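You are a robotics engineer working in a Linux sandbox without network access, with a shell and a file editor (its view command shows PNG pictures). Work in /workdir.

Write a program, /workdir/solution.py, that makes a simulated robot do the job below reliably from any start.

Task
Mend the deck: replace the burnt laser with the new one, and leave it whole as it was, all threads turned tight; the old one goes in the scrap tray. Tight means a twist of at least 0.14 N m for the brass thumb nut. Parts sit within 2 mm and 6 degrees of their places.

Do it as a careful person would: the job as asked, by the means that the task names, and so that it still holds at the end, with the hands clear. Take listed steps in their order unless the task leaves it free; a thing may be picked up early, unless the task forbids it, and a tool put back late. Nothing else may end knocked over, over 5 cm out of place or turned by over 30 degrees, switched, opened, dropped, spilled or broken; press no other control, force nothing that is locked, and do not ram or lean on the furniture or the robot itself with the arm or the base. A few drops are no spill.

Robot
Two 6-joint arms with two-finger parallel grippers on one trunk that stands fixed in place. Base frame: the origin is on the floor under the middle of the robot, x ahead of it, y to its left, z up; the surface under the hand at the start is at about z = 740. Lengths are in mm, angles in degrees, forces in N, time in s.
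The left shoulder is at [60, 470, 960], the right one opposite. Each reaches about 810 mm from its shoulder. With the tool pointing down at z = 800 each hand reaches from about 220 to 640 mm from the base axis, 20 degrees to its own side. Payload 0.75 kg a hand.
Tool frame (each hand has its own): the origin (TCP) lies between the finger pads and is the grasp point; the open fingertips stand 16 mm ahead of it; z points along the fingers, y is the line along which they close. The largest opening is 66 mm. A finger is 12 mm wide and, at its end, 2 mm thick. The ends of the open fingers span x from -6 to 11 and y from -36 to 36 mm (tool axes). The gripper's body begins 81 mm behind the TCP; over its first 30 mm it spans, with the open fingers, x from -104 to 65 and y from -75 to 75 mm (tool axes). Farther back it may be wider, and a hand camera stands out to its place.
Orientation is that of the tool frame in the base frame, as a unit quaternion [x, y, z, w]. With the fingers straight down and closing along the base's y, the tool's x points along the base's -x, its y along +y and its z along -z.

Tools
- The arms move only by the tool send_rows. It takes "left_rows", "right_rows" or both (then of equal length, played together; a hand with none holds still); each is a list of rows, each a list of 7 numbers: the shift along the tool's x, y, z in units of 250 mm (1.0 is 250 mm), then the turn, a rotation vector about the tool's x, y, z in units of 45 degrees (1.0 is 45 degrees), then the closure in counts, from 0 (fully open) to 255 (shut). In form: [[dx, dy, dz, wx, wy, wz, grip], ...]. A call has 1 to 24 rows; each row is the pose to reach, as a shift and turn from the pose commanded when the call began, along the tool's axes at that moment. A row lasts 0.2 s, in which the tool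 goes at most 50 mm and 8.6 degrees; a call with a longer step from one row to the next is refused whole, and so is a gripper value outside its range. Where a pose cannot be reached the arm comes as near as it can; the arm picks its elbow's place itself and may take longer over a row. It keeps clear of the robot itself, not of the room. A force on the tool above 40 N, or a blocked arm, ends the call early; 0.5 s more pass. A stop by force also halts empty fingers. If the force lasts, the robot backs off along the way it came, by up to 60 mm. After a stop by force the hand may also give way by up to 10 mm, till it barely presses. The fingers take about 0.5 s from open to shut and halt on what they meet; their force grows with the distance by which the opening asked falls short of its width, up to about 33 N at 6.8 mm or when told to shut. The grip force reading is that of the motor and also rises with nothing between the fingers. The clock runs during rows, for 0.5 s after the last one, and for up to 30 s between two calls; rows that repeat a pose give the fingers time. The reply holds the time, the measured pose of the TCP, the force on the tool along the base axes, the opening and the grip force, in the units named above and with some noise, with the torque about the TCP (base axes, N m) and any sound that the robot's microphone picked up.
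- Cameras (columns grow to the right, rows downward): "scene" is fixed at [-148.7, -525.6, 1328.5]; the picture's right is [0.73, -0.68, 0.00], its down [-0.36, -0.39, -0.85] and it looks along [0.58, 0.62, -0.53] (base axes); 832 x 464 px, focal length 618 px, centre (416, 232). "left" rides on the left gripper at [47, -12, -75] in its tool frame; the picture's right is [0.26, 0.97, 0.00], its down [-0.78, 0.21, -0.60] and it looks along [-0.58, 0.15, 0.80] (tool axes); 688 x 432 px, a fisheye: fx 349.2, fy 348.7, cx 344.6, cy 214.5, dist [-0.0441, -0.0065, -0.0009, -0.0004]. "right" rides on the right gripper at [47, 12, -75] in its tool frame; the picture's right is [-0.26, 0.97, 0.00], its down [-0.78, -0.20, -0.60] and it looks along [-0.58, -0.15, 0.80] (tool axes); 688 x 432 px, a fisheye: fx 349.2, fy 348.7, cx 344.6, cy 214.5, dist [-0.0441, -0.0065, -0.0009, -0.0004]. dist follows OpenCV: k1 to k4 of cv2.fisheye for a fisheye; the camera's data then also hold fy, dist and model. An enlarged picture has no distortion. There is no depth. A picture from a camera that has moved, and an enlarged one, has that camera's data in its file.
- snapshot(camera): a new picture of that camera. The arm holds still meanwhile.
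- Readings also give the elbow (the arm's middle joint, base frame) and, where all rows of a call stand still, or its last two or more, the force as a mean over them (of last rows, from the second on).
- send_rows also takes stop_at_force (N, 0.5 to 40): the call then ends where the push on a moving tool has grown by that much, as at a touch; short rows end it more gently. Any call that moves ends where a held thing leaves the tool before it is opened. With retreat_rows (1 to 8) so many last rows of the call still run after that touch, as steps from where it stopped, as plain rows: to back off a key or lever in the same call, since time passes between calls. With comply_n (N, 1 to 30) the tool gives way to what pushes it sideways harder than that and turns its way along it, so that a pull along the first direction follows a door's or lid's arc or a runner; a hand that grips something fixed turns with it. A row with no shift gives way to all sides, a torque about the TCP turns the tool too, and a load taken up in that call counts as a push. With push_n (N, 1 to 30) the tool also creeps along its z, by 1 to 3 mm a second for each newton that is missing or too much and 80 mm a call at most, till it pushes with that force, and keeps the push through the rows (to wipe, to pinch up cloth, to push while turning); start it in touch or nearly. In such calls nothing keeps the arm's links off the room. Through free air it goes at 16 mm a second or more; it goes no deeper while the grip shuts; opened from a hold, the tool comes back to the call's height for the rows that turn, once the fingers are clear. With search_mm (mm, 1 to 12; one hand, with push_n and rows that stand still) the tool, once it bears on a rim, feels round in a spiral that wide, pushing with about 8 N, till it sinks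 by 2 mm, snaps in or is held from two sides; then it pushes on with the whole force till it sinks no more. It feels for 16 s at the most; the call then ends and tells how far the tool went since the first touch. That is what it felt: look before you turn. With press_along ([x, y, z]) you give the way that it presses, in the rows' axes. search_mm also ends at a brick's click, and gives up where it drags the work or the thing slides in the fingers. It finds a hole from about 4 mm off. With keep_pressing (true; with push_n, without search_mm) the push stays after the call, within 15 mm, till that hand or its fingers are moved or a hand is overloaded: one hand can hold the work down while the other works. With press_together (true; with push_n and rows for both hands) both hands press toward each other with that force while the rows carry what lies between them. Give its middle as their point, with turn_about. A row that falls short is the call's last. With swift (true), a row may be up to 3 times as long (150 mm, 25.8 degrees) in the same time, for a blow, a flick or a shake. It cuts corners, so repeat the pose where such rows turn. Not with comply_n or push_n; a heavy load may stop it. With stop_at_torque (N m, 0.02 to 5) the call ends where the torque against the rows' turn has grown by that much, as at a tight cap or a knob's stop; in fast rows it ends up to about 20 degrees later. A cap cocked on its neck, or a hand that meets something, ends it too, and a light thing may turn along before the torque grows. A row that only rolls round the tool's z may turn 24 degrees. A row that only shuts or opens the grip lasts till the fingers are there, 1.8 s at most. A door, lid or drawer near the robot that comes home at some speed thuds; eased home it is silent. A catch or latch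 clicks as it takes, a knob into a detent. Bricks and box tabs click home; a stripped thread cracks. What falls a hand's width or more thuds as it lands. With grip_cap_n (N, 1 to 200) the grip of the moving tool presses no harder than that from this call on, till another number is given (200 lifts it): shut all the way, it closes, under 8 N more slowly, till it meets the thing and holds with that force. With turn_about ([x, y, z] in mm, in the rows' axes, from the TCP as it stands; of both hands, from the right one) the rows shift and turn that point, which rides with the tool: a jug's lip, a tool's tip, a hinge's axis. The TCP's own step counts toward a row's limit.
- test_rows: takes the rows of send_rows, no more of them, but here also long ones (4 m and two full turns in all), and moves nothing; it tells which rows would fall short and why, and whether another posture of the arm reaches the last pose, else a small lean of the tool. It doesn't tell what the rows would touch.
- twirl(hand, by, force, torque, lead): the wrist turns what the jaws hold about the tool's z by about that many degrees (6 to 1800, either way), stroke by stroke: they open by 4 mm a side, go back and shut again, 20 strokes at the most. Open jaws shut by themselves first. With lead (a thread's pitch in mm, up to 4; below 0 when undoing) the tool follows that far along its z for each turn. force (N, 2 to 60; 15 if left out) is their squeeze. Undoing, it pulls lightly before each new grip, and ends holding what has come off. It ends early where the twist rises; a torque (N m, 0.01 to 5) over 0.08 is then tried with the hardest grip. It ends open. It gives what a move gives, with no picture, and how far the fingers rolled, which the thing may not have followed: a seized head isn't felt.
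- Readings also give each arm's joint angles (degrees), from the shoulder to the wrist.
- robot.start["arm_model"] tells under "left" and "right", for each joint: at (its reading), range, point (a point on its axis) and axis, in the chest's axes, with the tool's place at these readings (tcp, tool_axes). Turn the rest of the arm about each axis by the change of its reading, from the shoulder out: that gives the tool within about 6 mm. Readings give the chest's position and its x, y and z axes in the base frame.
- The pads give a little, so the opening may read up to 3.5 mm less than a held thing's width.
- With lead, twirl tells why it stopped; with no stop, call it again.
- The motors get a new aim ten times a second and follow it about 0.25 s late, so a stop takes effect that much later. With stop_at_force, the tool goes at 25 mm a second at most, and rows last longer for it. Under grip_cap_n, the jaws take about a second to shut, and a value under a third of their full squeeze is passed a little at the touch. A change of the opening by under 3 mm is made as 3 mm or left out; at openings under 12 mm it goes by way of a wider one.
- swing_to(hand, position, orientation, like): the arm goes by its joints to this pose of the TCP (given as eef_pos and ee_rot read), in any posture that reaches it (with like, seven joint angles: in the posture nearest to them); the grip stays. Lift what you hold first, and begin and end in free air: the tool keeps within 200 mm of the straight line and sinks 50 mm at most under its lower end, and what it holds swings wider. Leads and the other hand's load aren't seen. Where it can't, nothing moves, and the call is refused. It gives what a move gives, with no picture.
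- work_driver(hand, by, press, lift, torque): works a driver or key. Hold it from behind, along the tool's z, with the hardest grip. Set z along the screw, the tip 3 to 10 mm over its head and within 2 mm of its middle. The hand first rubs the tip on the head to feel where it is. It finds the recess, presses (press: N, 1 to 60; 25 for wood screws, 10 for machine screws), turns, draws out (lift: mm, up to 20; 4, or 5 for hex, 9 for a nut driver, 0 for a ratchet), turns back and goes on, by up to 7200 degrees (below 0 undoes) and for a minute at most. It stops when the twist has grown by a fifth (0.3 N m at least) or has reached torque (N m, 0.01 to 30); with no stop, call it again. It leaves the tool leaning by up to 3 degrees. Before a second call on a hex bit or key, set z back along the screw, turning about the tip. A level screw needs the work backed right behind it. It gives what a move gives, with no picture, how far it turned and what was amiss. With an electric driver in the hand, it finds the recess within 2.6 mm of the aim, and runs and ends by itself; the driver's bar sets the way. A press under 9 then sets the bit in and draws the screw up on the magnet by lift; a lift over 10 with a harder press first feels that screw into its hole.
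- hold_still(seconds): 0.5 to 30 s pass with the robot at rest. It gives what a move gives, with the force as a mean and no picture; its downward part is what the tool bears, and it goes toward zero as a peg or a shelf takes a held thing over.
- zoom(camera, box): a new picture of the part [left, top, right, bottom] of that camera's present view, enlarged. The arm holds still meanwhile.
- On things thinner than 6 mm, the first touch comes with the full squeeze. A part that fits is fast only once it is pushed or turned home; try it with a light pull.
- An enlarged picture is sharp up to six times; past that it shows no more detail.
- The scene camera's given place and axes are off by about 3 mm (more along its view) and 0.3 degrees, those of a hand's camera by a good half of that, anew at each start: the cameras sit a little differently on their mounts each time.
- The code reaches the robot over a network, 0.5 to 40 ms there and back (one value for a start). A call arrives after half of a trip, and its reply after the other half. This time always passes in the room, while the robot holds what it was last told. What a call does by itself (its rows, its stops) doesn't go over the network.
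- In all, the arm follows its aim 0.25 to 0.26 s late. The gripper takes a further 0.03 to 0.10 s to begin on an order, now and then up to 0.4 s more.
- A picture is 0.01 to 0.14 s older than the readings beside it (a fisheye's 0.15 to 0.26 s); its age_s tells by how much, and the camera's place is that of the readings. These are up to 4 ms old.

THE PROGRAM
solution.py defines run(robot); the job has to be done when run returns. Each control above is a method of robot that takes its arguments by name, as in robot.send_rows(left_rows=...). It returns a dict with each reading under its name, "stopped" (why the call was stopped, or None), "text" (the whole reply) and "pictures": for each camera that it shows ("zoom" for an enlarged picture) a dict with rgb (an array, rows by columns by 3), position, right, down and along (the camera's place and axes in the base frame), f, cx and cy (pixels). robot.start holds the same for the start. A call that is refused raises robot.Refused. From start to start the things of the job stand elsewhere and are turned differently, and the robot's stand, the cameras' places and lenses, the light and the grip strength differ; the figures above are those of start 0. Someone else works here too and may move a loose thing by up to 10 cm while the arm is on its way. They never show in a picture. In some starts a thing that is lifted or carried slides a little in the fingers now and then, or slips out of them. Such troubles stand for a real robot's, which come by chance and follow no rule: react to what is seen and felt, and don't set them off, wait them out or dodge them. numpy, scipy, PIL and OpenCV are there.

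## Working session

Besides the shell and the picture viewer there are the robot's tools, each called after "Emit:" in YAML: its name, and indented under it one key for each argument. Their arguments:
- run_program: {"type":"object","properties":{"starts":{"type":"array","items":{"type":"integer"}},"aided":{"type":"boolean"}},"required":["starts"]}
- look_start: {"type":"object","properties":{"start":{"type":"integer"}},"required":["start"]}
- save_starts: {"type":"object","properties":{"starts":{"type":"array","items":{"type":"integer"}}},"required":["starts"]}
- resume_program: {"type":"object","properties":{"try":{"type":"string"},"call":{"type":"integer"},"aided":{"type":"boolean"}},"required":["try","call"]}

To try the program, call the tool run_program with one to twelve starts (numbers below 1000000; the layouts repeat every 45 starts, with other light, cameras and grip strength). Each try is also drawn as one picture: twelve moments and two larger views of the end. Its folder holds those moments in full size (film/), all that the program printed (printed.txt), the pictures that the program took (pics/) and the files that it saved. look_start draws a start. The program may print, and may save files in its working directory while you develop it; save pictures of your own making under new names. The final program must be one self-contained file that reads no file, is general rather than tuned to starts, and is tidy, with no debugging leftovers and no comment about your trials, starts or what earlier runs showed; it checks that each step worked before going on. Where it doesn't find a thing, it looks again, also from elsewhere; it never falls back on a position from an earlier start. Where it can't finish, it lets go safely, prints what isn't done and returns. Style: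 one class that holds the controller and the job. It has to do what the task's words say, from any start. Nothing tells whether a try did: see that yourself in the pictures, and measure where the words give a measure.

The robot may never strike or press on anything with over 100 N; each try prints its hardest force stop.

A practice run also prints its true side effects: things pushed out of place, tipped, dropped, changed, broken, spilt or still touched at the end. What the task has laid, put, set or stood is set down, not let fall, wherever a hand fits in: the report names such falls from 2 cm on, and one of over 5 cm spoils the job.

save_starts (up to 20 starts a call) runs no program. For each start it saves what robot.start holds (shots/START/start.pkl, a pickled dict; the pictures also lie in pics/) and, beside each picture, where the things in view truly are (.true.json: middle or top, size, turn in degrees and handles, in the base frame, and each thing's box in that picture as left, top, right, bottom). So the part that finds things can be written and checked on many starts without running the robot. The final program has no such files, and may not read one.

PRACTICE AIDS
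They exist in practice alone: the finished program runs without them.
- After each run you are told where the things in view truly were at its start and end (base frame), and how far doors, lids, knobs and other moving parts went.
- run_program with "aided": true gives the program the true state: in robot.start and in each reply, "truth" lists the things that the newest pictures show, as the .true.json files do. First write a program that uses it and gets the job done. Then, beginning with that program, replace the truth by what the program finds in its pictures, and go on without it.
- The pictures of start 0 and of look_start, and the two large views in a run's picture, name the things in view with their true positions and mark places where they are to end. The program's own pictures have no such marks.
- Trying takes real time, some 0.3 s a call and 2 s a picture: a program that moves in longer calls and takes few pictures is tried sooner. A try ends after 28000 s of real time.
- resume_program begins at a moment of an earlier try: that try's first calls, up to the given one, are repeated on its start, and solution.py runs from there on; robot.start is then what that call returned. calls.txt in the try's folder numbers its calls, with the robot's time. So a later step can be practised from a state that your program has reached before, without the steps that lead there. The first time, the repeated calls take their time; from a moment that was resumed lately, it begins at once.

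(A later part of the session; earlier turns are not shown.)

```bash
        on_mat = sample(cv2.dilate(mat, np.ones((7, 7))), (points[..., 1::-1] - CELLS[0, 0, 1::-1]) / CELL) > 0
        shifts = shifts[shows & on_mat & (warm > self.blue)]
        if len(shifts) == 0:
            return None
        guesses = search(view, thing.rough, BENCH, shifts, 180 * (not thing.round), thing.step, 8)
        pose, score = best_fit(view, thing.edges, guesses, thing.step, thing.doubt)
        self.trace("scan", thing.name, len(shifts), score, pose[:3, 3] if score else 0, heading(pose) if score else 0)
        return pose if score > .5 else None

    def find_deck(self):
        """Finds the deck with the scene camera or, failing that, with the hands' cameras."""
        def views():
            if self.deck is None:
                yield prepare(self.robot.start["pictures"]["scene"]), (6, 6, .01, .01, .01, 4), (6, 6, .5)
            for hand in HANDS:
                self.park(hand)
            yield prepare(self.robot.snapshot(camera="scene")["pictures"]["scene"]), (6, 6, .01, .01, .01, 4), (6, 6, .5)
            for hand in HANDS:
                for x, y in ((350, 120), (380, 10)):
                    self.travel(hand, frame((x, y * SIDE[hand], 0), yaw(-50 * SIDE[hand]) @ DOWN), 210)
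                    yield self.zoom(hand), (10, 10, 10, 4, 4, 4), (15, 15, 3)

        for view, doubt, spread in views():
            guesses = search(view, OUTLINE, BENCH, grid((200, 260), 6), 45, 6)
            pose, score = best_fit(view, CHASSIS, guesses, 8, doubt)
            self.trace("find deck", score, pose[:3, 3], heading(pose))
            if score > .47:
                self.relocate(pose, spread)
                self.lost_deck = False
                return
        raise RuntimeError("the deck is not to be seen")

    def lookouts(self):
        """Poses from which, taken together, the hands see all of the mat."""
        for x, y, side in ((-20, 280, 90), (-60, 120, 90), (-110, 200, 0), (20, 170, 180)):
            for hand in HANDS:
                pose = frame(self.deck[:3, 3] + [x, y * SIDE[hand], 0])
                yield hand, frame(self.vantage(hand, pose, 200)[:3, 3], yaw(-side * SIDE[hand]) @ DOWN)

    def find(self, thing):
        """Looks for a thing that is not where it was: from where the hands are, then from elsewhere."""
        thing.pose, thing.seated = None, False
        here = [(hand, self.tool(hand)) for hand in HANDS if hand not in self.parked]
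        for hand, pose in here + list(self.lookouts()):
            self.travel(hand, self.vantage(hand, pose, 200) @ frame(rotation=DOWN.T @ yaw(heading(pose) - heading(self.vantage(hand, pose, 200))) @ DOWN), 200)
            thing.pose = self.scan(self.overview(hand), thing)
            if thing.pose is not None:
                return
        raise RuntimeError(f"the {thing.name} is not to be seen")

    # ---- handling

    def lose(self, hand):
        thing = self.held[hand]
        self.held[hand], thing.pose = None, None
        raise RuntimeError(f"the {thing.name} slipped from the {hand} hand")

    def grasp(self, thing, flip=0):
        """The tool's pose in the frame of a part that it grips."""
        along, y, z = thing.grip
        return frame((0, y, z), yaw(thing.side + flip) @ DOWN) @ frame((-along, 0, 0))

    def choose_grasp(self, thing, wanted):
        """The hand and the grasp with which to take a loose part; the wanted hand's usual grasp if it can be had."""
        choices = []
        for hand in HANDS:
            for flip in (0, 180):
                pose, lean = self.leaned(hand, thing.pose @ self.grasp(thing, flip))
                if pose is not None and self.held[hand] is None:
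                    choices.append((lean + 3 * (hand != wanted) + 2 * bool(flip), hand, inv(thing.pose) @ pose))
        if not choices:
            raise RuntimeError(f"the {thing.name} is out of reach")
        return min(choices, key=lambda choice: choice[0])[1:]

    def sight(self, hand, thing, reach):
        """Makes sure of a thing's place from where the hand is."""
        if thing.seated:
            self.see_deck(hand)
        elif self.see(hand, thing, reach, 1.5 * reach) is None:
            thing.pose = None
            raise RuntimeError(f"the {thing.name} is not where it was")

    def straddle(self, hand, thing, grasp):
        """Brings the open fingers down round a part."""
        self.grip[hand] = 255 * max(0, 1 - (2 * thing.half[0] + 11) / 66)
        self.travel(hand, self.place(thing) @ grasp)
        self.sight(hand, thing, 14)
        self.glide(hand, raised(self.place(thing) @ grasp, thing.top - thing.grip[2] + 22), 12)
        self.sight(hand, thing, 8)
        goal = self.place(thing) @ grasp
        self.glide(hand, raised(goal, 1), 5, ease=True)
        self.settle(hand, goal, 1, 1.2, 1.2, tries=4)
        if norm(self.miss(hand, goal)[:3]) > 3.5:
            raise RuntimeError(f"the fingers did not get round the {thing.name}")

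    def clasp(self, hand, thing, press=None):
        self.jaws(hand, 0, press)
        self.trace("clasp", thing.name, self.width(hand))
        if not -4 < self.width(hand) - 2 * thing.half[0] < 1.5:
            raise RuntimeError(f"the fingers missed the {thing.name}")

    def lift(self, hand, thing):
        """Lifts the part that the fingers have closed on and sees how it sits in them."""
        self.hold[hand] = inv(self.tool(hand)) @ self.place(thing)
        self.held[hand], thing.seated = thing, False
        self.glide(hand, raised(self.tool(hand), thing.entry + 7), 4)
        self.see(hand, thing)

    def pick(self, thing, wanted):
        if thing.seated:
            hand, grasp = wanted, self.grasp(thing)
        else:
            if thing.pose is None:
                self.find(thing)
            hand, grasp = self.choose_grasp(thing, wanted)
        self.straddle(hand, thing, grasp)
        self.clasp(hand, thing)
        self.lift(hand, thing)
        return hand

    def let_go(self, hand, thing):
        """Opens the fingers and draws them up off a part."""
        thing.pose, self.held[hand] = self.place(thing), None
        self.jaws(hand, 2 * thing.half[0] + 8)
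        self.glide(hand, raised(self.tool(hand), 22), 6)

    def put(self, hand, goal):
        """Sets the held part down with the tool at goal."""
        thing = self.held[hand]
        self.glide(hand, raised(goal, 10), 15)
        self.glide(hand, raised(goal, -2.5), 4)
        self.trace("put", thing.name, self.miss(hand, goal))
        if self.miss(hand, goal)[2] < -5:
            raise RuntimeError(f"something lies under the {thing.name}")
        self.let_go(hand, thing)
        self.sight(hand, thing, 8)

    def room(self, ignored=()):
        """For each cell of the mat, how far it is from all that lies there."""
        free = self.bare.copy()
        for hull in self.hulls([thing for thing in self.things if not any(thing is other for other in ignored)], 4):
            cover(free, hull, 0)
        cover(free, apply(self.deck, corners(np.add(DECK_HALF, 5), 0)), 0)
        return cv2.distanceTransform(np.pad(free[1:-1, 1:-1], 1), cv2.DIST_L2, 5) * CELL

    def set_aside(self, hand, taker):
        """Lays the held part on a free spot of the mat from which the taker can pick it up."""
        thing, other = self.held[hand], HANDS[1 - HANDS.index(hand)]
        self.rise(hand)
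        self.overview(hand)
        room, here = self.room([thing]), flat(self.place(thing))
        radius = np.maximum(self.radius(hand, CELLS), self.radius(taker, CELLS))
        cost = .04 * norm(CELLS - here[:3, 3], axis=2) + .2 * np.maximum(radius - 550, 0)
        if taker == hand:
            cost += .12 * np.maximum(620 - self.radius(other, CELLS), 0)
        usable = (radius < REACH - 5) & (CELLS[..., 0] < self.leaflet - 80)
        choices = []
        for angle in range(-150, 181, 30):
            rotation = yaw(angle) @ here[:3, :3]
            gap = cv2.erode(room, footprint(thing, rotation))
            merit = np.where(usable & (gap > 4), np.minimum(gap, 20) - cost - .04 * abs(angle), -np.inf)
            spot = frame(CELLS.reshape(-1, 3)[merit.argmax()], rotation)
            if (merit.max() > -np.inf and self.feasible(hand, spot @ inv(self.hold[hand]))
                    and self.feasible(taker, spot @ self.grasp(thing))):
                choices.append((merit.max(), spot))
        if not choices:
            raise RuntimeError(f"there is no room for the {thing.name}")
        spot = max(choices, key=lambda choice: choice[0])[1]
        self.trace("spot", thing.name, spot[:2, 3], heading(spot), max(choice[0] for choice in choices))
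        self.travel(hand, spot @ inv(self.hold[hand]))
        self.put(hand, spot @ inv(self.hold[hand]))

    def held_square(self, hand):
        thing = self.held[hand]
        error = self.grasp(thing) @ self.hold[hand]
        return norm(error[:3, 3]) < 6 and norm(rotvec(error[:3, :3])[:2 if thing.round else 3]) < 7

    def fetch(self, thing, wanted):
        """Gets a part squarely into the wanted hand, by way of the mat where need be."""
        for _ in range(4):
            hand = self.holder(thing) or self.pick(thing, wanted)
            if hand == wanted and self.held_square(hand):
                return
            self.set_aside(hand, wanted)
        raise RuntimeError(f"the {thing.name} does not sit squarely in the fingers")

    def height(self, thing, pose=None):
        """How far a part is above its seat."""
        return (inv(self.seat(thing)) @ (self.place(thing) if pose is None else pose))[2, 3]

    def insert(self, hand, rest=0.0):
        """Lines the held part up over its seat and lowers it till it lies rest above it."""
        thing = self.held[hand]
        spin = -heading(self.grasp(thing) @ self.hold[hand]) * -1 if thing.round else 0

        def goal(height):
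            return raised(self.seat(thing), height) @ frame(rotation=yaw(spin)) @ inv(self.hold[hand])

        self.travel(hand, goal(0), CARRY + 5)
        self.see(hand, thing)
        self.see_deck(hand)
        self.glide(hand, goal(thing.entry + 6), 6, ease=True)
        lever = self.radius(hand, self.seat(thing)[:3, 3])
        for attempt in range(5):
            self.see_deck(hand)
            if attempt < 2 and self.see(hand, thing) is None:
                raise RuntimeError(f"the {thing.name} is not to be seen in the fingers")
            # The last few millimetres are left to the shoulder alone, which does not jerk.
            hover = self.forward(hand, self.inverse(hand, goal(thing.entry - 1)) - np.eye(6)[1] * np.degrees(4.5 / lever))
            point = self.hold[hand][:3, 3]
            if norm(self.miss(hand, hover, point)[:2]) < .5:
                break
            self.settle(hand, hover, .45, 1.3, .9, point)
        self.trace("hover", self.miss(hand, hover, point))
        for depth in (1, 3):
            wanted = self.joints(hand) + np.eye(6)[1] * np.degrees((self.height(thing) - thing.entry + depth) / lever)
            self.send(hand, [self.lead(hand, wanted, np.eye(6)[1], .5)] * 2)
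        self.trace("arc", self.miss(hand, goal(0), point))
        self.glide(hand, goal(rest - 1.5), 2)
        self.rest()
        self.trace("down", thing.name, self.miss(hand, goal(rest), point))
        if self.height(thing) > (rest + thing.entry) / 2 + .5:
            raise RuntimeError(f"the {thing.name} did not enter its seat")

    def snap_home(self, hand):
        for force in (19, 24, 29):
            self.rows(hand, np.zeros((7, 6)), None, push_n=force)
            self.trace("push", force, self.height(self.clip), self.state["text"][-60:])
            if "snap" in self.state["text"]:
                return

    def check_seated(self, hand, thing):
        self.see_deck(hand)
        pose = self.see(hand, thing)
        if pose is not None:
            error = inv(self.seat(thing)) @ pose
            if norm(error[:2, 3]) < 1.8 and error[2, 3] < 2.5 and norm(rotvec(error[:3, :3])) < 5:
                return
        thing.pose, thing.seated = pose, False
        raise RuntimeError(f"the {thing.name} does not sit in its place")

    # ---- the nuts

    def centre_on(self, hand, thing, height, along=0.0):
        """Centres the open fingers on a nut that stands height over its seat."""
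        angle = heading(inv(self.deck) @ self.tool(hand))
        goal = self.seat(thing) @ frame((0, 0, thing.grip[2] + height), yaw(angle) @ DOWN) @ frame((-along, 0, 0))
        self.settle(hand, goal, 1, 1.5, 1.5, tries=3)

    def wind_back(self, hand, thing, angle, height, along=0.0):
        """Opens the fingers and rolls the wrist to this angle for a new grip on a nut."""
        self.jaws(hand, 2 * thing.half[0] + 8)
        self.roll(hand, angle)
        self.centre_on(hand, thing, height, along)

    def unscrew(self, thing):
        hand = self.nearest(self.seat(thing))
        self.straddle(hand, thing, raised(self.grasp(thing), .5 + min(-thing.turned / 450, 4.5)))
        facing = self.aimed(hand)[5]
        while True:
            self.clasp(hand, thing, .3 if thing.turned == 0 else None)
            start = self.aimed(hand)[5]
            last = thing.turned + facing - start < -2200
            self.roll(hand, facing if last else -ROLL)
            thing.turned += (self.aimed(hand)[5] - start) * (self.width(hand) > 18)
            if last:
                break
            self.wind_back(hand, thing, ROLL, .5 + min(-thing.turned / 450, 4.5))
        thing.pose, thing.seated = raised(self.seat(thing), 5), False
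        self.lift(hand, thing)
        if self.see_deck(hand) > 6:
            self.glide(hand, raised(self.seat(thing), 5) @ inv(self.hold[hand]), 4)
            self.let_go(hand, thing)
            thing.seated, thing.turned = True, -1500.0
            raise RuntimeError(f"the {thing.name} is still on its thread")

    def screw_down(self, hand, thing):
        """Runs a nut that sits on its stud down until the twist rises."""
        for _ in range(11):
            self.clasp(hand, thing, .3)
            start = self.joints(hand)[5]
            self.roll(hand, ROLL, 23.9 if thing.turned < 1300 else 14.1, stop_at_torque=.08)
            thing.turned += (self.joints(hand)[5] - start) * (self.width(hand) > 18)
            self.trace("stroke", thing.turned, self.width(hand), self.twist(hand), self.tool(hand)[2, 3] - MAT, bool(self.state["stopped"]))
            if self.state["stopped"] and thing.turned > 1500:
                return
            self.wind_back(hand, thing, -ROLL, max(4.8 - thing.turned / 450, 0))
        raise RuntimeError(f"the {thing.name} does not take its thread")

    def twist(self, hand):
        return -self.reading(hand)[:3, 2] @ self.state[hand + "_torque"]

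    def inch(self, hand):
        """Turns the wrist a little further and gives the twist against it."""
        self.roll(hand, self.aimed(hand)[5] + 1.5)
        return self.twist(hand)

    def tighten(self, hand, thing):
        self.jaws(hand, 2 * thing.half[0] + 8)
        self.roll(hand, self.inverse(hand, self.seat(thing) @ self.grasp(thing))[5] - 10)
        self.see_deck(hand)
        self.centre_on(hand, thing, 0, 2)
        friction = np.mean([self.inch(hand) for _ in range(4)])
        self.clasp(hand, thing, .8)
        twists = []
        for _ in range(20):
            twists.append(self.inch(hand) - friction)
            if len(twists) > 2 and np.mean(twists[-4:]) > TWIST:
                break
        self.trace("tighten", friction, np.array(twists), self.width(hand))
        held = self.width(hand) > 18
        self.rows(hand, [], self.aim[hand], 2 * thing.half[0] + 8)
        self.glide(hand, raised(self.tool(hand), 22), 6)
        if not held or np.mean(twists[-4:]) < .85 * TWIST:
            raise RuntimeError(f"the {thing.name} is not tight yet")

    # ---- the job

    def survey(self):
        self.find_deck()
        for hand in HANDS:
            self.travel(hand, frame((230, 200 * SIDE[hand], 0), DOWN), 210)
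            self.calibrate(hand)
            pose = self.vantage(hand, self.deck, 170)
            self.travel(hand, pose, 170)
            self.calibrate(hand)
            self.see_deck(hand)
            self.travel(hand, next(pose for h, pose in self.lookouts() if h == hand), 200)
            self.calibrate(hand)
            view = self.overview(hand)
            for thing in (self.tray, self.new):
                if thing.pose is None:
                    thing.pose = self.scan(view, thing)
                    view = without(view, self.hulls([thing], 3))
        self.leaflet = CELLS[cv2.erode(self.bare, np.ones((5, 5))) > 0][:, 0].max() + 20
        self.trace("leaflet", self.leaflet - self.deck[0, 3])
        for thing in (self.tray, self.new):
            if thing.pose is None:
                self.find(thing)

    def shortfall(self, shift):
        """How far from its shoulder the hardest seat lies once the deck is shifted."""
        seats = np.array([self.seat(thing)[:3, 3] + shift for thing in (*self.nuts, self.bridge, self.burnt)])
        return np.min([self.radius(hand, seats) for hand in HANDS], 0).max()

    def drag(self, shift):
        """Slides the deck on the mat by its bridge."""
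        target = frame(shift) @ self.deck
        hand = min(HANDS, key=lambda h: max(self.radius(h, pose[:3, 3]) for pose in (self.deck, target)))
        grasp = frame((0, 12 * SIDE[hand], 0)) @ self.grasp(self.bridge)
        self.straddle(hand, self.bridge, grasp)
        self.clasp(hand, self.bridge)
        before, held = self.deck, inv(self.tool(hand)) @ self.deck
        try:
            self.glide(hand, target @ inv(held), 4, ease=True)
            self.jaws(hand, 2 * self.bridge.half[0] + 10)
        finally:
            self.relocate(self.tool(hand) @ held)
            self.drawn += (self.deck - before)[:3, 3]
        self.rise(hand)
        before = self.deck
        self.see_deck(hand)
        self.drawn += (self.deck - before)[:3, 3]

    def draw_near(self):
        if self.shortfall(0) < 586:
            return
        free = self.bare.copy()
        cover(free, apply(self.deck, corners(np.add(DECK_HALF, 14), 0)), 1)
        for hull in self.hulls([self.new, self.tray], 2):
            cover(free, hull, 0)
        outline = apply(self.deck, corners(np.add(DECK_HALF, 3), 0))
        for shift in sorted(grid(130, 5).reshape(-1, 3), key=norm):
            if self.shortfall(shift) < 573:
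                swept = np.zeros_like(free)
                cover(swept, np.vstack([outline, outline + shift]), 1)
                if (swept > free).sum() < 6:
                    self.trace("shift", shift)
                    self.drag(shift)
                    break
        if self.shortfall(0) > 590:
            raise RuntimeError("the deck is out of reach")

    def put_back(self):
        for _ in range(2):
            if norm(self.drawn) > 5:
                self.drag(-self.drawn)

    def take_off(self, thing):
        hand = self.nearest(self.seat(thing))
        if thing.seated and thing.round:
            self.unscrew(thing)
        elif thing.seated or thing.pose is None and self.holder(thing) is None:
            self.pick(thing, hand)
        if self.holder(thing) is not None:
            self.set_aside(self.holder(thing), hand)

    def scrap(self):
        thing = self.burnt
        if self.tray.pose is None:
            self.find(self.tray)
        wanted = self.nearest(self.tray.pose)
        if thing.seated and self.radius(wanted, self.seat(thing)[:3, 3]) > 583:
            self.pick(thing, self.nearest(self.seat(thing)))
        self.fetch(thing, wanted)

        def goal():
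            spot = frame(raised(flat(self.tray.pose), 4)[:3, 3], yaw(self.inverse(wanted, self.tray.pose)[0] - thing.side))
            pose = self.leaned(wanted, spot @ inv(self.hold[wanted]))[0]
            if pose is None:
                raise RuntimeError("the scrap tray is out of reach")
            return pose

        self.travel(wanted, goal())
        self.sight(wanted, self.tray, 20)
        self.put(wanted, goal())
        if np.any(np.abs(apply(inv(self.tray.pose), thing.pose[:3, 3])[:2]) > np.subtract(self.tray.half, 15)):
            raise RuntimeError("the burnt laser is not in the scrap tray")

    def install(self, thing):
        hand = self.nearest(self.seat(thing))
        if not thing.seated:
            self.fetch(thing, hand)
            self.insert(hand)
            if thing is self.clip:
                self.snap_home(hand)
            self.let_go(hand, thing)
            thing.seated = True
        self.check_seated(hand, thing)

    def fasten(self, thing):
        hand = self.nearest(self.seat(thing))
        if thing.seated:
            self.straddle(hand, thing, raised(self.grasp(thing), max(4.8 - thing.turned / 450, 0)))
        else:
            self.fetch(thing, hand)
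            self.insert(hand, 5)
            self.held[hand], thing.seated, thing.turned = None, True, 0.0
        self.screw_down(hand, thing)
        self.tighten(hand, thing)

    def recover(self):
        """Frees the hands from the work after a step has gone wrong."""
        for hand in HANDS:
            if hand not in self.parked:
                if self.held[hand] is None and self.grip[hand] > 250:
                    self.jaws(hand, self.width(hand) + 10)
                self.rise(hand)
        if self.lost_deck:
            self.find_deck()

    def attempt(self, step, tries=6):
        for count in range(tries):
            try:
                if count:
                    self.recover()
                step()
                return True
            except (RuntimeError, self.robot.Refused) as trouble:
                print(f"{self.state['time']:.0f} s: {trouble}")
        return False

    def empty_hands(self):
        for hand in HANDS:
            if self.held[hand] is not None:
                self.set_aside(hand, hand)

    def withdraw(self):
        for hand in HANDS:
            self.park(hand)

    def steps(self):
        covers = [*self.nuts, self.bridge, self.clip]
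        return [("find the deck and the parts", self.survey), ("draw the deck within reach", self.draw_near),
                *[(f"take off the {thing.name}", partial(self.take_off, thing)) for thing in covers],
                ("put the burnt laser in the scrap tray", self.scrap),
                *[(f"fit the {thing.name}", partial(self.install, thing)) for thing in (self.new, self.clip, self.bridge)],
                *[(f"fasten the {thing.name}", partial(self.fasten, thing)) for thing in self.nuts],
                ("push the deck back", self.put_back)]

    def work(self):
        steps = self.steps()
        while steps and self.attempt(steps[0][1]):
            steps.pop(0)
        self.attempt(self.empty_hands, 3)
        self.attempt(self.withdraw, 3)
        print("Not done: " + "; ".join(name for name, _ in steps) if steps else "The deck is mended.")


def run(robot):
    Repair(robot).work()
EOF
sed -i 's/self.deck, self.drawn = None, np.zeros(3)/self.deck, self.lost_deck, self.drawn = None, False, np.zeros(3)/' dev/job.py
python3 - <<'EOF'
import re
s=open('/workdir/dev/job.py').read()
s=s.replace('''        here = [(hand, self.tool(hand)) for hand in HANDS if hand not in self.parked]
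        for hand, pose in here + list(self.lookouts()):
            self.travel(hand, self.vantage(hand, pose, 200) @ frame(rotation=DOWN.T @ yaw(heading(pose) - heading(self.vantage(hand, pose, 200))) @ DOWN), 200)
''','''        here = [(hand, self.vantage(hand, self.tool(hand), 200)) for hand in HANDS if hand not in self.parked]
        for hand, pose in here + list(self.lookouts()):
            self.travel(hand, pose, 200)
''')
s=s.replace("spin = -heading(self.grasp(thing) @ self.hold[hand]) * -1 if thing.round else 0","spin = heading(self.grasp(thing) @ self.hold[hand]) if thing.round else 0")
open('/workdir/dev/job.py','w').write(s)
EOF
cat > dev/wrap.py <<'EOF'


import pickle, traceback, copy
np.set_printoptions(precision=2, suppress=True, linewidth=250)
class Spy:
    def __init__(s, robot, first=0):
        s.r = robot; s.n = first; s.start = robot.start; s.Refused = robot.Refused; s.last = None; s.log = open('trace.txt', 'w')
    def __getattr__(s, name):
        def f(**k):
            out = getattr(s.r, name)(**k); s.n += 1; s.last = out
            extra = [l for l in out['text'].split('\n') if l.startswith(('heard', 'stopped', 'row ')) or 'short' in l]
            if extra: print('   #%d' % s.n, name, extra, file=s.log, flush=True)
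            return out
        return f
class Dev(Repair):
    views = []; marks = {}
    def trace(s, *a):
        print('%6.1f #%d' % (s.state['time'], s.robot.n), *[np.round(v, 2) if isinstance(v, (np.ndarray, float, np.floating)) else v for v in a], file=s.robot.log, flush=True)
    def zoom(s, hand, points=None, margin=10):
        v = Repair.zoom(s, hand, points, margin)
        s.views.append(dict({k: v[k] for k in v if k not in ('smooth', 'rgb', 'hidden', 'whole')}, n=s.robot.n, hand=hand, tool=s.tool(hand), mount=s.mount[hand].copy(), read=s.reading(hand), t=s.state['time'], width=s.width(hand), truth=s.robot.last.get('truth'), deck=s.deck,
                            places={t.name: s.place(t) for t in s.things}, held=getattr(s.held[hand], 'name', None), mask=np.packbits(v['hidden'])))
        return v
    def learn(s, hand, seen):
        Repair.learn(s, hand, seen)
        t = [t for t in s.robot.last.get('truth') or [] if 'drive deck' in t['name'] and 'centre' in t]
        s.trace('    est', s.deck[:2, 3], heading(s.deck), 'true', t and (t[0]['centre'][:2], t[0]['yaw'] + 90), s.offset[hand])
    def snap(s):
        return copy.deepcopy({k: v for k, v in s.__dict__.items() if k not in ('robot', 'state')})
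    def attempt(s, step, tries=6):
        name = getattr(step, '__name__', None) or step.func.__name__ + ' ' + step.args[0].name
        s.marks[name] = (s.robot.n, s.snap()); s.trace('=====', name)
        return Repair.attempt(s, step, tries)
    def recover(s):
        s.trace('!!!!! recover'); s.marks['recover %d' % s.robot.n] = (s.robot.n, s.snap()); Repair.recover(s)
    def steps(s):
        steps = Repair.steps(s)
        return steps[FIRST:LAST]
def run(robot):
    d = Dev(Spy(robot))
    if RESUME:
        d.robot.n, state = pickle.load(open(f'/workdir/runs/{RESUME[0]}/log.pkl', 'rb'))[1][RESUME[1]]
        d.__dict__.update(state)
        if 'left' not in robot.start.get('pictures', {}): d.robot.start = dict(robot.start, pictures=pickle.load(open('/workdir/shots/0/start.pkl', 'rb'))['pictures'])
    try: d.work()
    finally: pickle.dump((d.views, d.marks, d.snap()), open('log.pkl', 'wb'))
EOF
cat > mk.sh <<'EOF'
#!/bin/bash
# mk.sh FIRST LAST [run mark]
cd /workdir; cat dev/job.py dev/wrap.py > solution.py
if [ -n "$3" ]; then R="('$3', '$4')"; else R=None; fi
echo "FIRST, LAST, RESUME = ${1:-0}, ${2:-99}, $R" >> solution.py
python3 -c "import solution"
EOF
chmod +x mk.sh; ./mk.sh 0 2; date
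```

```text
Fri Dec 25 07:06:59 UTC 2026
```

Emit:
run_program:
  starts: [0,39,21,6]
  aided: true

```text
start 0: the program ran to its end; ended at 36 s after 23 calls; force stops 0; side effects: none; picture: runs/023_start0/film.png
truly, at the start (base frame, mm): new laser middle [345.0, -270.0, 756.0], turned -145.0 degrees; clamp bridge middle [365.0, -40.0, 798.0], turned -90.0 degrees; laser clip middle [365.0, -76.0, 782.0], turned -90.0 degrees; brass thumb nut middle [365.0, 30.0, 808.0], turned -90.0 degrees; brass thumb nut middle [365.0, -110.0, 808.0], turned -90.0 degrees; burnt laser middle [365.0, -66.0, 776.0], turned -90.0 degrees; scrap tray top [380.0, 175.0, 752.0], turned -90.0 degrees; drive deck chassis middle [365.0, -40.0, 779.0], turned -90.0 degrees; scrap tray middle [380.0, 175.0, 759.0], turned -90.0 degrees; blue job tray middle [325.0, -40.0, 767.0], turned -90.0 degrees; leaflet middle [583.0, -13.0, 873.0], turned -89.0 degrees
truly, at the end (base frame, mm): new laser middle [345.0, -270.0, 756.0], turned -145.0 degrees; clamp bridge middle [365.0, -40.0, 798.0], turned -90.0 degrees; laser clip middle [365.0, -76.0, 782.0], turned -90.0 degrees; brass thumb nut middle [365.0, 30.0, 808.0], turned -90.0 degrees; brass thumb nut middle [365.0, -110.0, 808.0], turned -90.0 degrees; burnt laser middle [365.0, -66.0, 776.0], turned -90.0 degrees; scrap tray top [380.0, 175.0, 752.0], turned -90.0 degrees; scrap tray middle [380.0, 175.0, 759.0], turned -90.0 degrees; drive deck chassis middle [365.0, -40.0, 779.0], turned -90.0 degrees; white parts box inner wall middle [272.0, -750.0, 741.0], turned to 0.0 degrees (shut 90.0, open 0.0); blue job tray middle [325.0, -40.0, 767.0], turned -90.0 degrees
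truly, parts that move: white parts box inner wall turns from 90 (shut) to 0 (open) degrees: 0 at the start, 0 to 0 on the way, 0 at the end
The deck is mended.

start 39: the program ran to its end; ended at 70 s after 51 calls; force stops 0; side effects: drive chassis was pushed out of place; picture: runs/023_start39/film.png
truly, at the start (base frame, mm): new laser middle [616.0, -338.0, 756.0], turned 169.0 degrees; clamp bridge middle [515.0, -90.0, 798.0], turned -90.0 degrees; laser clip middle [515.0, -126.0, 782.0], turned -90.0 degrees; brass thumb nut middle [515.0, -20.0, 808.0], turned -90.0 degrees; brass thumb nut middle [515.0, -160.0, 808.0], turned -90.0 degrees; burnt laser middle [515.0, -116.0, 776.0], turned -90.0 degrees; scrap tray top [530.0, 125.0, 752.0], turned -90.0 degrees; blue job tray middle [475.0, -90.0, 767.0], turned -90.0 degrees; drive deck chassis middle [515.0, -90.0, 779.0], turned -90.0 degrees; scrap tray middle [530.0, 125.0, 759.0], turned -90.0 degrees; leaflet middle [730.0, -90.0, 873.0], turned -90.0 degrees
truly, at the end (base frame, mm): new laser middle [616.0, -338.0, 756.0], turned 169.0 degrees; clamp bridge middle [471.0, -133.0, 798.0], turned -90.0 degrees; laser clip middle [471.0, -169.0, 781.0], turned -90.0 degrees; brass thumb nut middle [472.0, -63.0, 808.0], turned -90.0 degrees; brass thumb nut middle [471.0, -203.0, 808.0], turned -90.0 degrees; burnt laser middle [471.0, -159.0, 776.0], turned -90.0 degrees; scrap tray top [530.0, 125.0, 751.0], turned -90.0 degrees; drive deck chassis middle [471.0, -133.0, 779.0], turned -90.0 degrees; blue job tray middle [475.0, -90.0, 767.0], turned -90.0 degrees; scrap tray middle [530.0, 125.0, 758.0], turned -90.0 degrees
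48 s: the fingers did not get round the bridge
The deck is mended.

start 21: the program ran to its end; ended at 37 s after 24 calls; force stops 0; side effects: none; picture: runs/023_start21/film.png
truly, at the start (base frame, mm): new laser middle [391.0, -219.0, 762.0], turned -22.0 degrees; clamp bridge middle [365.0, -40.0, 798.0], turned -90.0 degrees; laser clip middle [365.0, -76.0, 782.0], turned -90.0 degrees; brass thumb nut middle [365.0, 30.0, 808.0], turned -90.0 degrees; brass thumb nut middle [365.0, -110.0, 808.0], turned -90.0 degrees; burnt laser middle [365.0, -66.0, 776.0], turned -90.0 degrees; scrap tray top [380.0, 175.0, 752.0], turned -90.0 degrees; drive deck chassis middle [365.0, -40.0, 779.0], turned -90.0 degrees; scrap tray middle [380.0, 175.0, 759.0], turned -90.0 degrees; blue job tray middle [325.0, -40.0, 767.0], turned -90.0 degrees; leaflet middle [580.0, -40.0, 873.0], turned -90.0 degrees
truly, at the end (base frame, mm): new laser middle [391.0, -219.0, 762.0], turned -22.0 degrees; clamp bridge middle [365.0, -40.0, 798.0], turned -90.0 degrees; laser clip middle [365.0, -76.0, 782.0], turned -90.0 degrees; brass thumb nut middle [365.0, 30.0, 808.0], turned -90.0 degrees; brass thumb nut middle [365.0, -110.0, 808.0], turned -90.0 degrees; burnt laser middle [365.0, -66.0, 776.0], turned -90.0 degrees; scrap tray top [380.0, 175.0, 752.0], turned -90.0 degrees; scrap tray middle [380.0, 175.0, 759.0], turned -90.0 degrees; drive deck chassis middle [365.0, -40.0, 779.0], turned -90.0 degrees; white parts box inner wall middle [272.0, -750.0, 741.0], turned to 0.0 degrees (shut 90.0, open 0.0); blue job tray middle [325.0, -40.0, 767.0], turned -90.0 degrees
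truly, parts that move: white parts box inner wall turns from 90 (shut) to 0 (open) degrees: 0 at the start, 0 to 0 on the way, 0 at the end
The deck is mended.

start 6: the program ran to its end; ended at 58 s after 39 calls; force stops 0; side effects: none; picture: runs/023_start6/film.png
truly, at the start (base frame, mm): new laser middle [451.0, -115.0, 756.0], turned 19.0 degrees; clamp bridge middle [465.0, 60.0, 798.0], turned -90.0 degrees; laser clip middle [465.0, 24.0, 782.0], turned -90.0 degrees; brass thumb nut middle [465.0, 130.0, 808.0], turned -90.0 degrees; brass thumb nut middle [465.0, -10.0, 808.0], turned -90.0 degrees; burnt laser middle [465.0, 34.0, 776.0], turned -90.0 degrees; scrap tray top [480.0, 275.0, 752.0], turned -90.0 degrees; blue job tray middle [425.0, 60.0, 767.0], turned -90.0 degrees; drive deck chassis middle [465.0, 60.0, 779.0], turned -90.0 degrees; scrap tray middle [480.0, 275.0, 759.0], turned -90.0 degrees; leaflet middle [680.0, 60.0, 873.0], turned -90.0 degrees
truly, at the end (base frame, mm): new laser middle [451.0, -115.0, 756.0], turned 19.0 degrees; clamp bridge middle [422.0, 58.0, 798.0], turned -88.0 degrees; laser clip middle [423.0, 22.0, 781.0], turned -88.0 degrees; brass thumb nut middle [419.0, 128.0, 808.0], turned -88.0 degrees; brass thumb nut middle [424.0, -12.0, 808.0], turned -88.0 degrees; burnt laser middle [423.0, 32.0, 776.0], turned -88.0 degrees; scrap tray top [480.0, 275.0, 751.0], turned -90.0 degrees; scrap tray middle [480.0, 275.0, 758.0], turned -90.0 degrees; white parts box inner wall middle [372.0, -650.0, 741.0], turned to 0.0 degrees (shut 90.0, open 0.0); white parts box wall top middle [372.0, -675.0, 741.0], turned to -0.0 degrees (shut 90.0, open 0.0); white parts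 box front wall middle [372.0, -701.0, 741.0], turned to -0.0 degrees (shut 90.0, open 0.0); white parts box right front ear middle [263.0, -699.0, 741.0], turned to -0.0 degrees (shut 90.0, open 0.0); drive deck chassis middle [422.0, 58.0, 779.0], turned -88.0 degrees; blue job tray middle [425.0, 60.0, 767.0], turned -90.0 degrees
truly, parts that move: white parts box inner wall turns from 90 (shut) to 0 (open) degrees: 0 at the start, 0 to 0 on the way, 0 at the end; white parts box wall top turns from 90 (shut) to 0 (open) degrees: -0 at the start, -0 to -0 on the way, -0 at the end; white parts box front wall turns from 90 (shut) to 0 (open) degrees: -0 at the start, -0 to -0 on the way, -0 at the end; white parts box right front ear turns from 90 (shut) to 0 (open) degrees: -0 at the start, -0 to -0 on the way, -0 at the end; white parts box left front ear turns from 90 (shut) to 0 (open) degrees: -0 at the start, -0 to -0 on the way, -0 at the end
The deck is mended.
```

```bash
cd /workdir; for s in 0 39 21 6; do echo "--- $s"; cat runs/023_start$s/trace.txt; done
```

```text
--- 0
   0.0 #0 ===== survey
   0.0 #0 find deck 0.62 [360.73 -41.09 748.  ] 0.24
   7.4 #6 calibrate left 0.85 [-0.17  0.78  1.72]
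  10.8 #9 deck left 115 0.72 [-3.13 -6.37  4.36] [-2.92  2.55  2.56]
  10.8 #9     est [360.95 -37.79] 0.27 true ([365.0, -40.0], 0.0) [-1.41  0.4  -0.02  3.69  0.87  0.89]
  14.6 #12 scan scrap tray 1212 0.68 [376.12 179.33 746.89] -0.6
  14.6 #12 scan new laser 2822 0.51 [ 343.   -261.48  748.35] -55.74
  24.0 #16 calibrate right 0.86 [ 1.86  1.98 -2.31]
  27.2 #19 deck right 115 0.79 [11.28 10.3   1.78] [ 1.13 -2.98  1.98]
  27.2 #19     est [359.4  -38.69] 0.3 true ([365.0, -40.0], 0.0) [-0.77  0.13  0.06  1.82  2.45  0.92]
  31.2 #22 leaflet 119.6
  31.2 #22 ===== draw_near
  31.2 #22 ===== empty_hands
  31.2 #22 ===== withdraw
--- 39
   0.0 #0 ===== survey
   0.0 #0 find deck 0.63 [516.08 -92.64 748.  ] 0.01
   7.5 #6 calibrate left 0.82 [ 1.46 -0.53 -1.69]
  10.9 #9 deck left 115 0.76 [-7.5   3.69  3.06] [-2.43  4.08  2.16]
  10.9 #9     est [517.34 -89.58] -0.06 true ([515.0, -90.0], 0.0) [-1.73  0.61 -0.04  4.73 -1.2   0.01]
  15.5 #13 scan scrap tray 1212 0.67 [533.4  128.86 746.47] -0.27
  15.5 #13 scan new laser 2809 0.28 [ 563.75 -207.08  747.79] 50.89
  25.4 #17 calibrate right 0.81 [-0.25 -0.12 -0.51]
  28.7 #20 deck right 115 0.82 [-3.66 10.81  4.61] [ 2.83  0.1  -0.46]
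  28.7 #20     est [513.33 -92.87] -0.1 true ([515.0, -90.0], 0.0) [ 0.34  0.6  -0.5  -2.24  1.65  0.05]
  33.2 #23 scan new laser 7953 0.78 [ 613.32 -342.25  747.66] -101.09
  33.2 #23 leaflet 124.67
  33.2 #23 ===== draw_near
  33.2 #23 shift [-50 -45   0]
  41.1 #26 deck right 8 0.79 [-0.84 -0.14 -0.35] [ 0.03 -0.14  0.05]
  41.1 #26     est [510.67 -94.7 ] -0.19 true ([515.0, -90.0], 0.0) [ 0.29 -0.13  0.85 -2.17  1.16  0.13]
  43.2 #29 deck right 8 0.79 [ 0.21 -0.24 -0.04] [ 0.11 -0.    0.2 ]
  43.2 #29     est [510.43 -94.89] -0.2 true ([515.0, -90.0], 0.0) [ 0.37 -0.13  0.84 -2.26  1.24  0.43]
  48.4 #34 settle 3 [ 3.1   2.65  3.99  0.1  -0.21  0.01]
  48.4 #34 !!!!! recover
  49.5 #35 shift [-45 -45   0]
  51.3 #38 deck right 8 0.79 [0.24 0.06 0.32] [-0.11  0.01 -0.14]
  51.3 #38     est [510.7 -94.6] -0.21 true ([515.0, -90.0], 0.0) [ 0.34 -0.22  1.07 -2.18  1.02  0.27]
  53.4 #41 deck right 8 0.79 [-0.29 -0.21 -0.4 ] [0.05 0.04 0.06]
  53.4 #41     est [510.67 -94.69] -0.19 true ([515.0, -90.0], 0.0) [ 0.36 -0.15  0.85 -2.24  1.16  0.34]
  56.6 #44 settle 2 [-0.02  0.19  0.73  0.04  0.17 -0.09]
  58.2 #45 clasp bridge 33.2
  65.9 #50 deck right 8 0.78 [ 2.23  2.28 -0.17] [ 0.05 -0.06 -0.67]
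  65.9 #50     est [ 464.4  -139.18] -0.65 true ([471.0, -133.0], 0.0) [ 0.34 -0.38  1.24 -2.24  1.08  0.18]
  65.9 #50 ===== empty_hands
  65.9 #50 ===== withdraw
--- 21
   0.0 #0 ===== survey
   0.0 #0 find deck 0.55 [351.58 -46.66 748.  ] 0.44
   7.5 #6 calibrate left 0.85 [-1.55  0.04  0.58]
  11.0 #9 deck left 115 0.63 [9.58 1.95 4.79] [-2.46  1.72  5.16]
  11.0 #9     est [351.87 -43.03] 0.54 true ([365.0, -40.0], 0.0) [-2.13  0.48 -0.01  2.74  0.84  2.73]
  15.5 #13 scan scrap tray 1209 0.67 [372.06 173.73 746.38] -179.39
  15.5 #13 scan new laser 2913 0.52 [ 387.62 -229.52  748.79] 69.87
  24.9 #17 calibrate right 0.83 [-0.39 -0.01 -0.83]
  28.1 #20 deck right 115 0.77 [ 6.77 14.49  2.08] [ 2.66  1.54 -1.71]
  28.1 #20     est [356.49 -40.48] 0.56 true ([365.0, -40.0], 0.0) [ 1.38 -0.53  1.34 -2.82  0.53  0.16]
  32.3 #23 leaflet 122.51
  32.3 #23 ===== draw_near
  32.3 #23 ===== empty_hands
  32.3 #23 ===== withdraw
--- 6
   0.0 #0 ===== survey
   0.0 #0 find deck 0.62 [471.43  52.06 748.  ] 0.15
   8.1 #6 calibrate left 0.84 [-0.17 -1.05  1.26]
  11.4 #9 deck left 115 0.76 [-5.45 13.25  0.7 ] [ 1.47 -0.12 -2.32]
  11.4 #9     est [468.3   56.49] 0.06 true ([465.0, 60.0], 0.0) [ 0.17  0.57 -0.83 -1.13 -0.71 -1.98]
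  15.6 #12 scan scrap tray 1280 0.7 [487.24 273.08 747.45] 179.74
  15.6 #12 scan new laser 3179 0.56 [ 457.18 -114.21  748.3 ] 125.52
  24.0 #16 calibrate right 0.84 [-0.79 -0.79  1.2 ]
  27.4 #19 deck right 115 0.64 [-11.68   8.71   3.41] [ 1.62  2.73 -0.41]
  27.4 #19     est [470.03  58.09] 0.1 true ([465.0, 60.0], 0.0) [ 0.42  0.14  0.5  -3.16 -1.02  0.27]
  31.9 #23 leaflet 122.97
  31.9 #23 ===== draw_near
  31.9 #23 shift [-55 -10   0]
  41.2 #27 deck left 8 0.79 [-2.06 -2.45 -0.56] [-0.24 -0.07 -0.03]
  41.2 #27     est [469.12  58.53] 0.17 true ([465.0, 60.0], 0.0) [ 0.39  0.5  -0.82 -1.   -0.44 -1.89]
  43.3 #30 deck left 8 0.8 [-0.02  0.31  0.1 ] [0.02 0.01 0.04]
  43.3 #30     est [469.06  58.57] 0.18 true ([465.0, 60.0], 0.0) [ 0.37  0.52 -0.84 -1.01 -0.46 -1.88]
  45.8 #32 settle 1 [-0.03 -0.3  -1.04  0.04  0.3   0.09]
  46.9 #33 clasp bridge 33.3
  53.9 #38 deck left 8 0.8 [ 0.75  0.58 -0.29] [ 0.1  -0.07  0.77]
  53.9 #38     est [425.58  55.47] 1.95 true ([422.0, 58.0], 2.0) [ 0.36  0.45 -0.77 -1.14 -0.5  -1.76]
  53.9 #38 ===== empty_hands
  53.9 #38 ===== withdraw
```

```bash
cd /workdir && ls && cat mk.sh && cat dev/wrap.py && wc dev/job.py
```

```text
dev
mk.sh
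mont.py
pics
runs
shots
solution.py
start0
summ.py
#!/bin/bash
# mk.sh FIRST LAST [run mark]
cd /workdir; cat dev/job.py dev/wrap.py > solution.py
if [ -n "$3" ]; then R="('$3', '$4')"; else R=None; fi
echo "FIRST, LAST, RESUME = ${1:-0}, ${2:-99}, $R" >> solution.py
python3 -c "import solution"


import pickle, traceback, copy
np.set_printoptions(precision=2, suppress=True, linewidth=250)
class Spy:
    def __init__(s, robot, first=0):
        s.r = robot; s.n = first; s.start = robot.start; s.Refused = robot.Refused; s.last = None; s.log = open('trace.txt', 'w')
    def __getattr__(s, name):
        def f(**k):
            out = getattr(s.r, name)(**k); s.n += 1; s.last = out
            extra = [l for l in out['text'].split('\n') if l.startswith(('heard', 'stopped', 'row ')) or 'short' in l]
            if extra: print('   #%d' % s.n, name, extra, file=s.log, flush=True)
            return out
        return f
class Dev(Repair):
    views = []; marks = {}
    def trace(s, *a):
        print('%6.1f #%d' % (s.state['time'], s.robot.n), *[np.round(v, 2) if isinstance(v, (np.ndarray, float, np.floating)) else v for v in a], file=s.robot.log, flush=True)
    def zoom(s, hand, points=None, margin=10):
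        v = Repair.zoom(s, hand, points, margin)
        s.views.append(dict({k: v[k] for k in v if k not in ('smooth', 'rgb', 'hidden', 'whole')}, n=s.robot.n, hand=hand, tool=s.tool(hand), mount=s.mount[hand].copy(), read=s.reading(hand), t=s.state['time'], width=s.width(hand), truth=s.robot.last.get('truth'), deck=s.deck,
                            places={t.name: s.place(t) for t in s.things}, held=getattr(s.held[hand], 'name', None), mask=np.packbits(v['hidden'])))
        return v
    def learn(s, hand, seen):
        Repair.learn(s, hand, seen)
        t = [t for t in s.robot.last.get('truth') or [] if 'drive deck' in t['name'] and 'centre' in t]
        s.trace('    est', s.deck[:2, 3], heading(s.deck), 'true', t and (t[0]['centre'][:2], t[0]['yaw'] + 90), s.offset[hand])
    def snap(s):
        return copy.deepcopy({k: v for k, v in s.__dict__.items() if k not in ('robot', 'state')})
    def attempt(s, step, tries=6):
        name = getattr(step, '__name__', None) or step.func.__name__ + ' ' + step.args[0].name
        s.marks[name] = (s.robot.n, s.snap()); s.trace('=====', name)
        return Repair.attempt(s, step, tries)
    def recover(s):
        s.trace('!!!!! recover'); s.marks['recover %d' % s.robot.n] = (s.robot.n, s.snap()); Repair.recover(s)
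    def steps(s):
        steps = Repair.steps(s)
        return steps[FIRST:LAST]
def run(robot):
    d = Dev(Spy(robot))
    if RESUME:
        d.robot.n, state = pickle.load(open(f'/workdir/runs/{RESUME[0]}/log.pkl', 'rb'))[1][RESUME[1]]
        d.__dict__.update(state)
        if 'left' not in robot.start.get('pictures', {}): d.robot.start = dict(robot.start, pictures=pickle.load(open('/workdir/shots/0/start.pkl', 'rb'))['pictures'])
    try: d.work()
    finally: pickle.dump((d.views, d.marks, d.snap()), open('log.pkl', 'wb'))
 1206  7022 58579 dev/job.py
```

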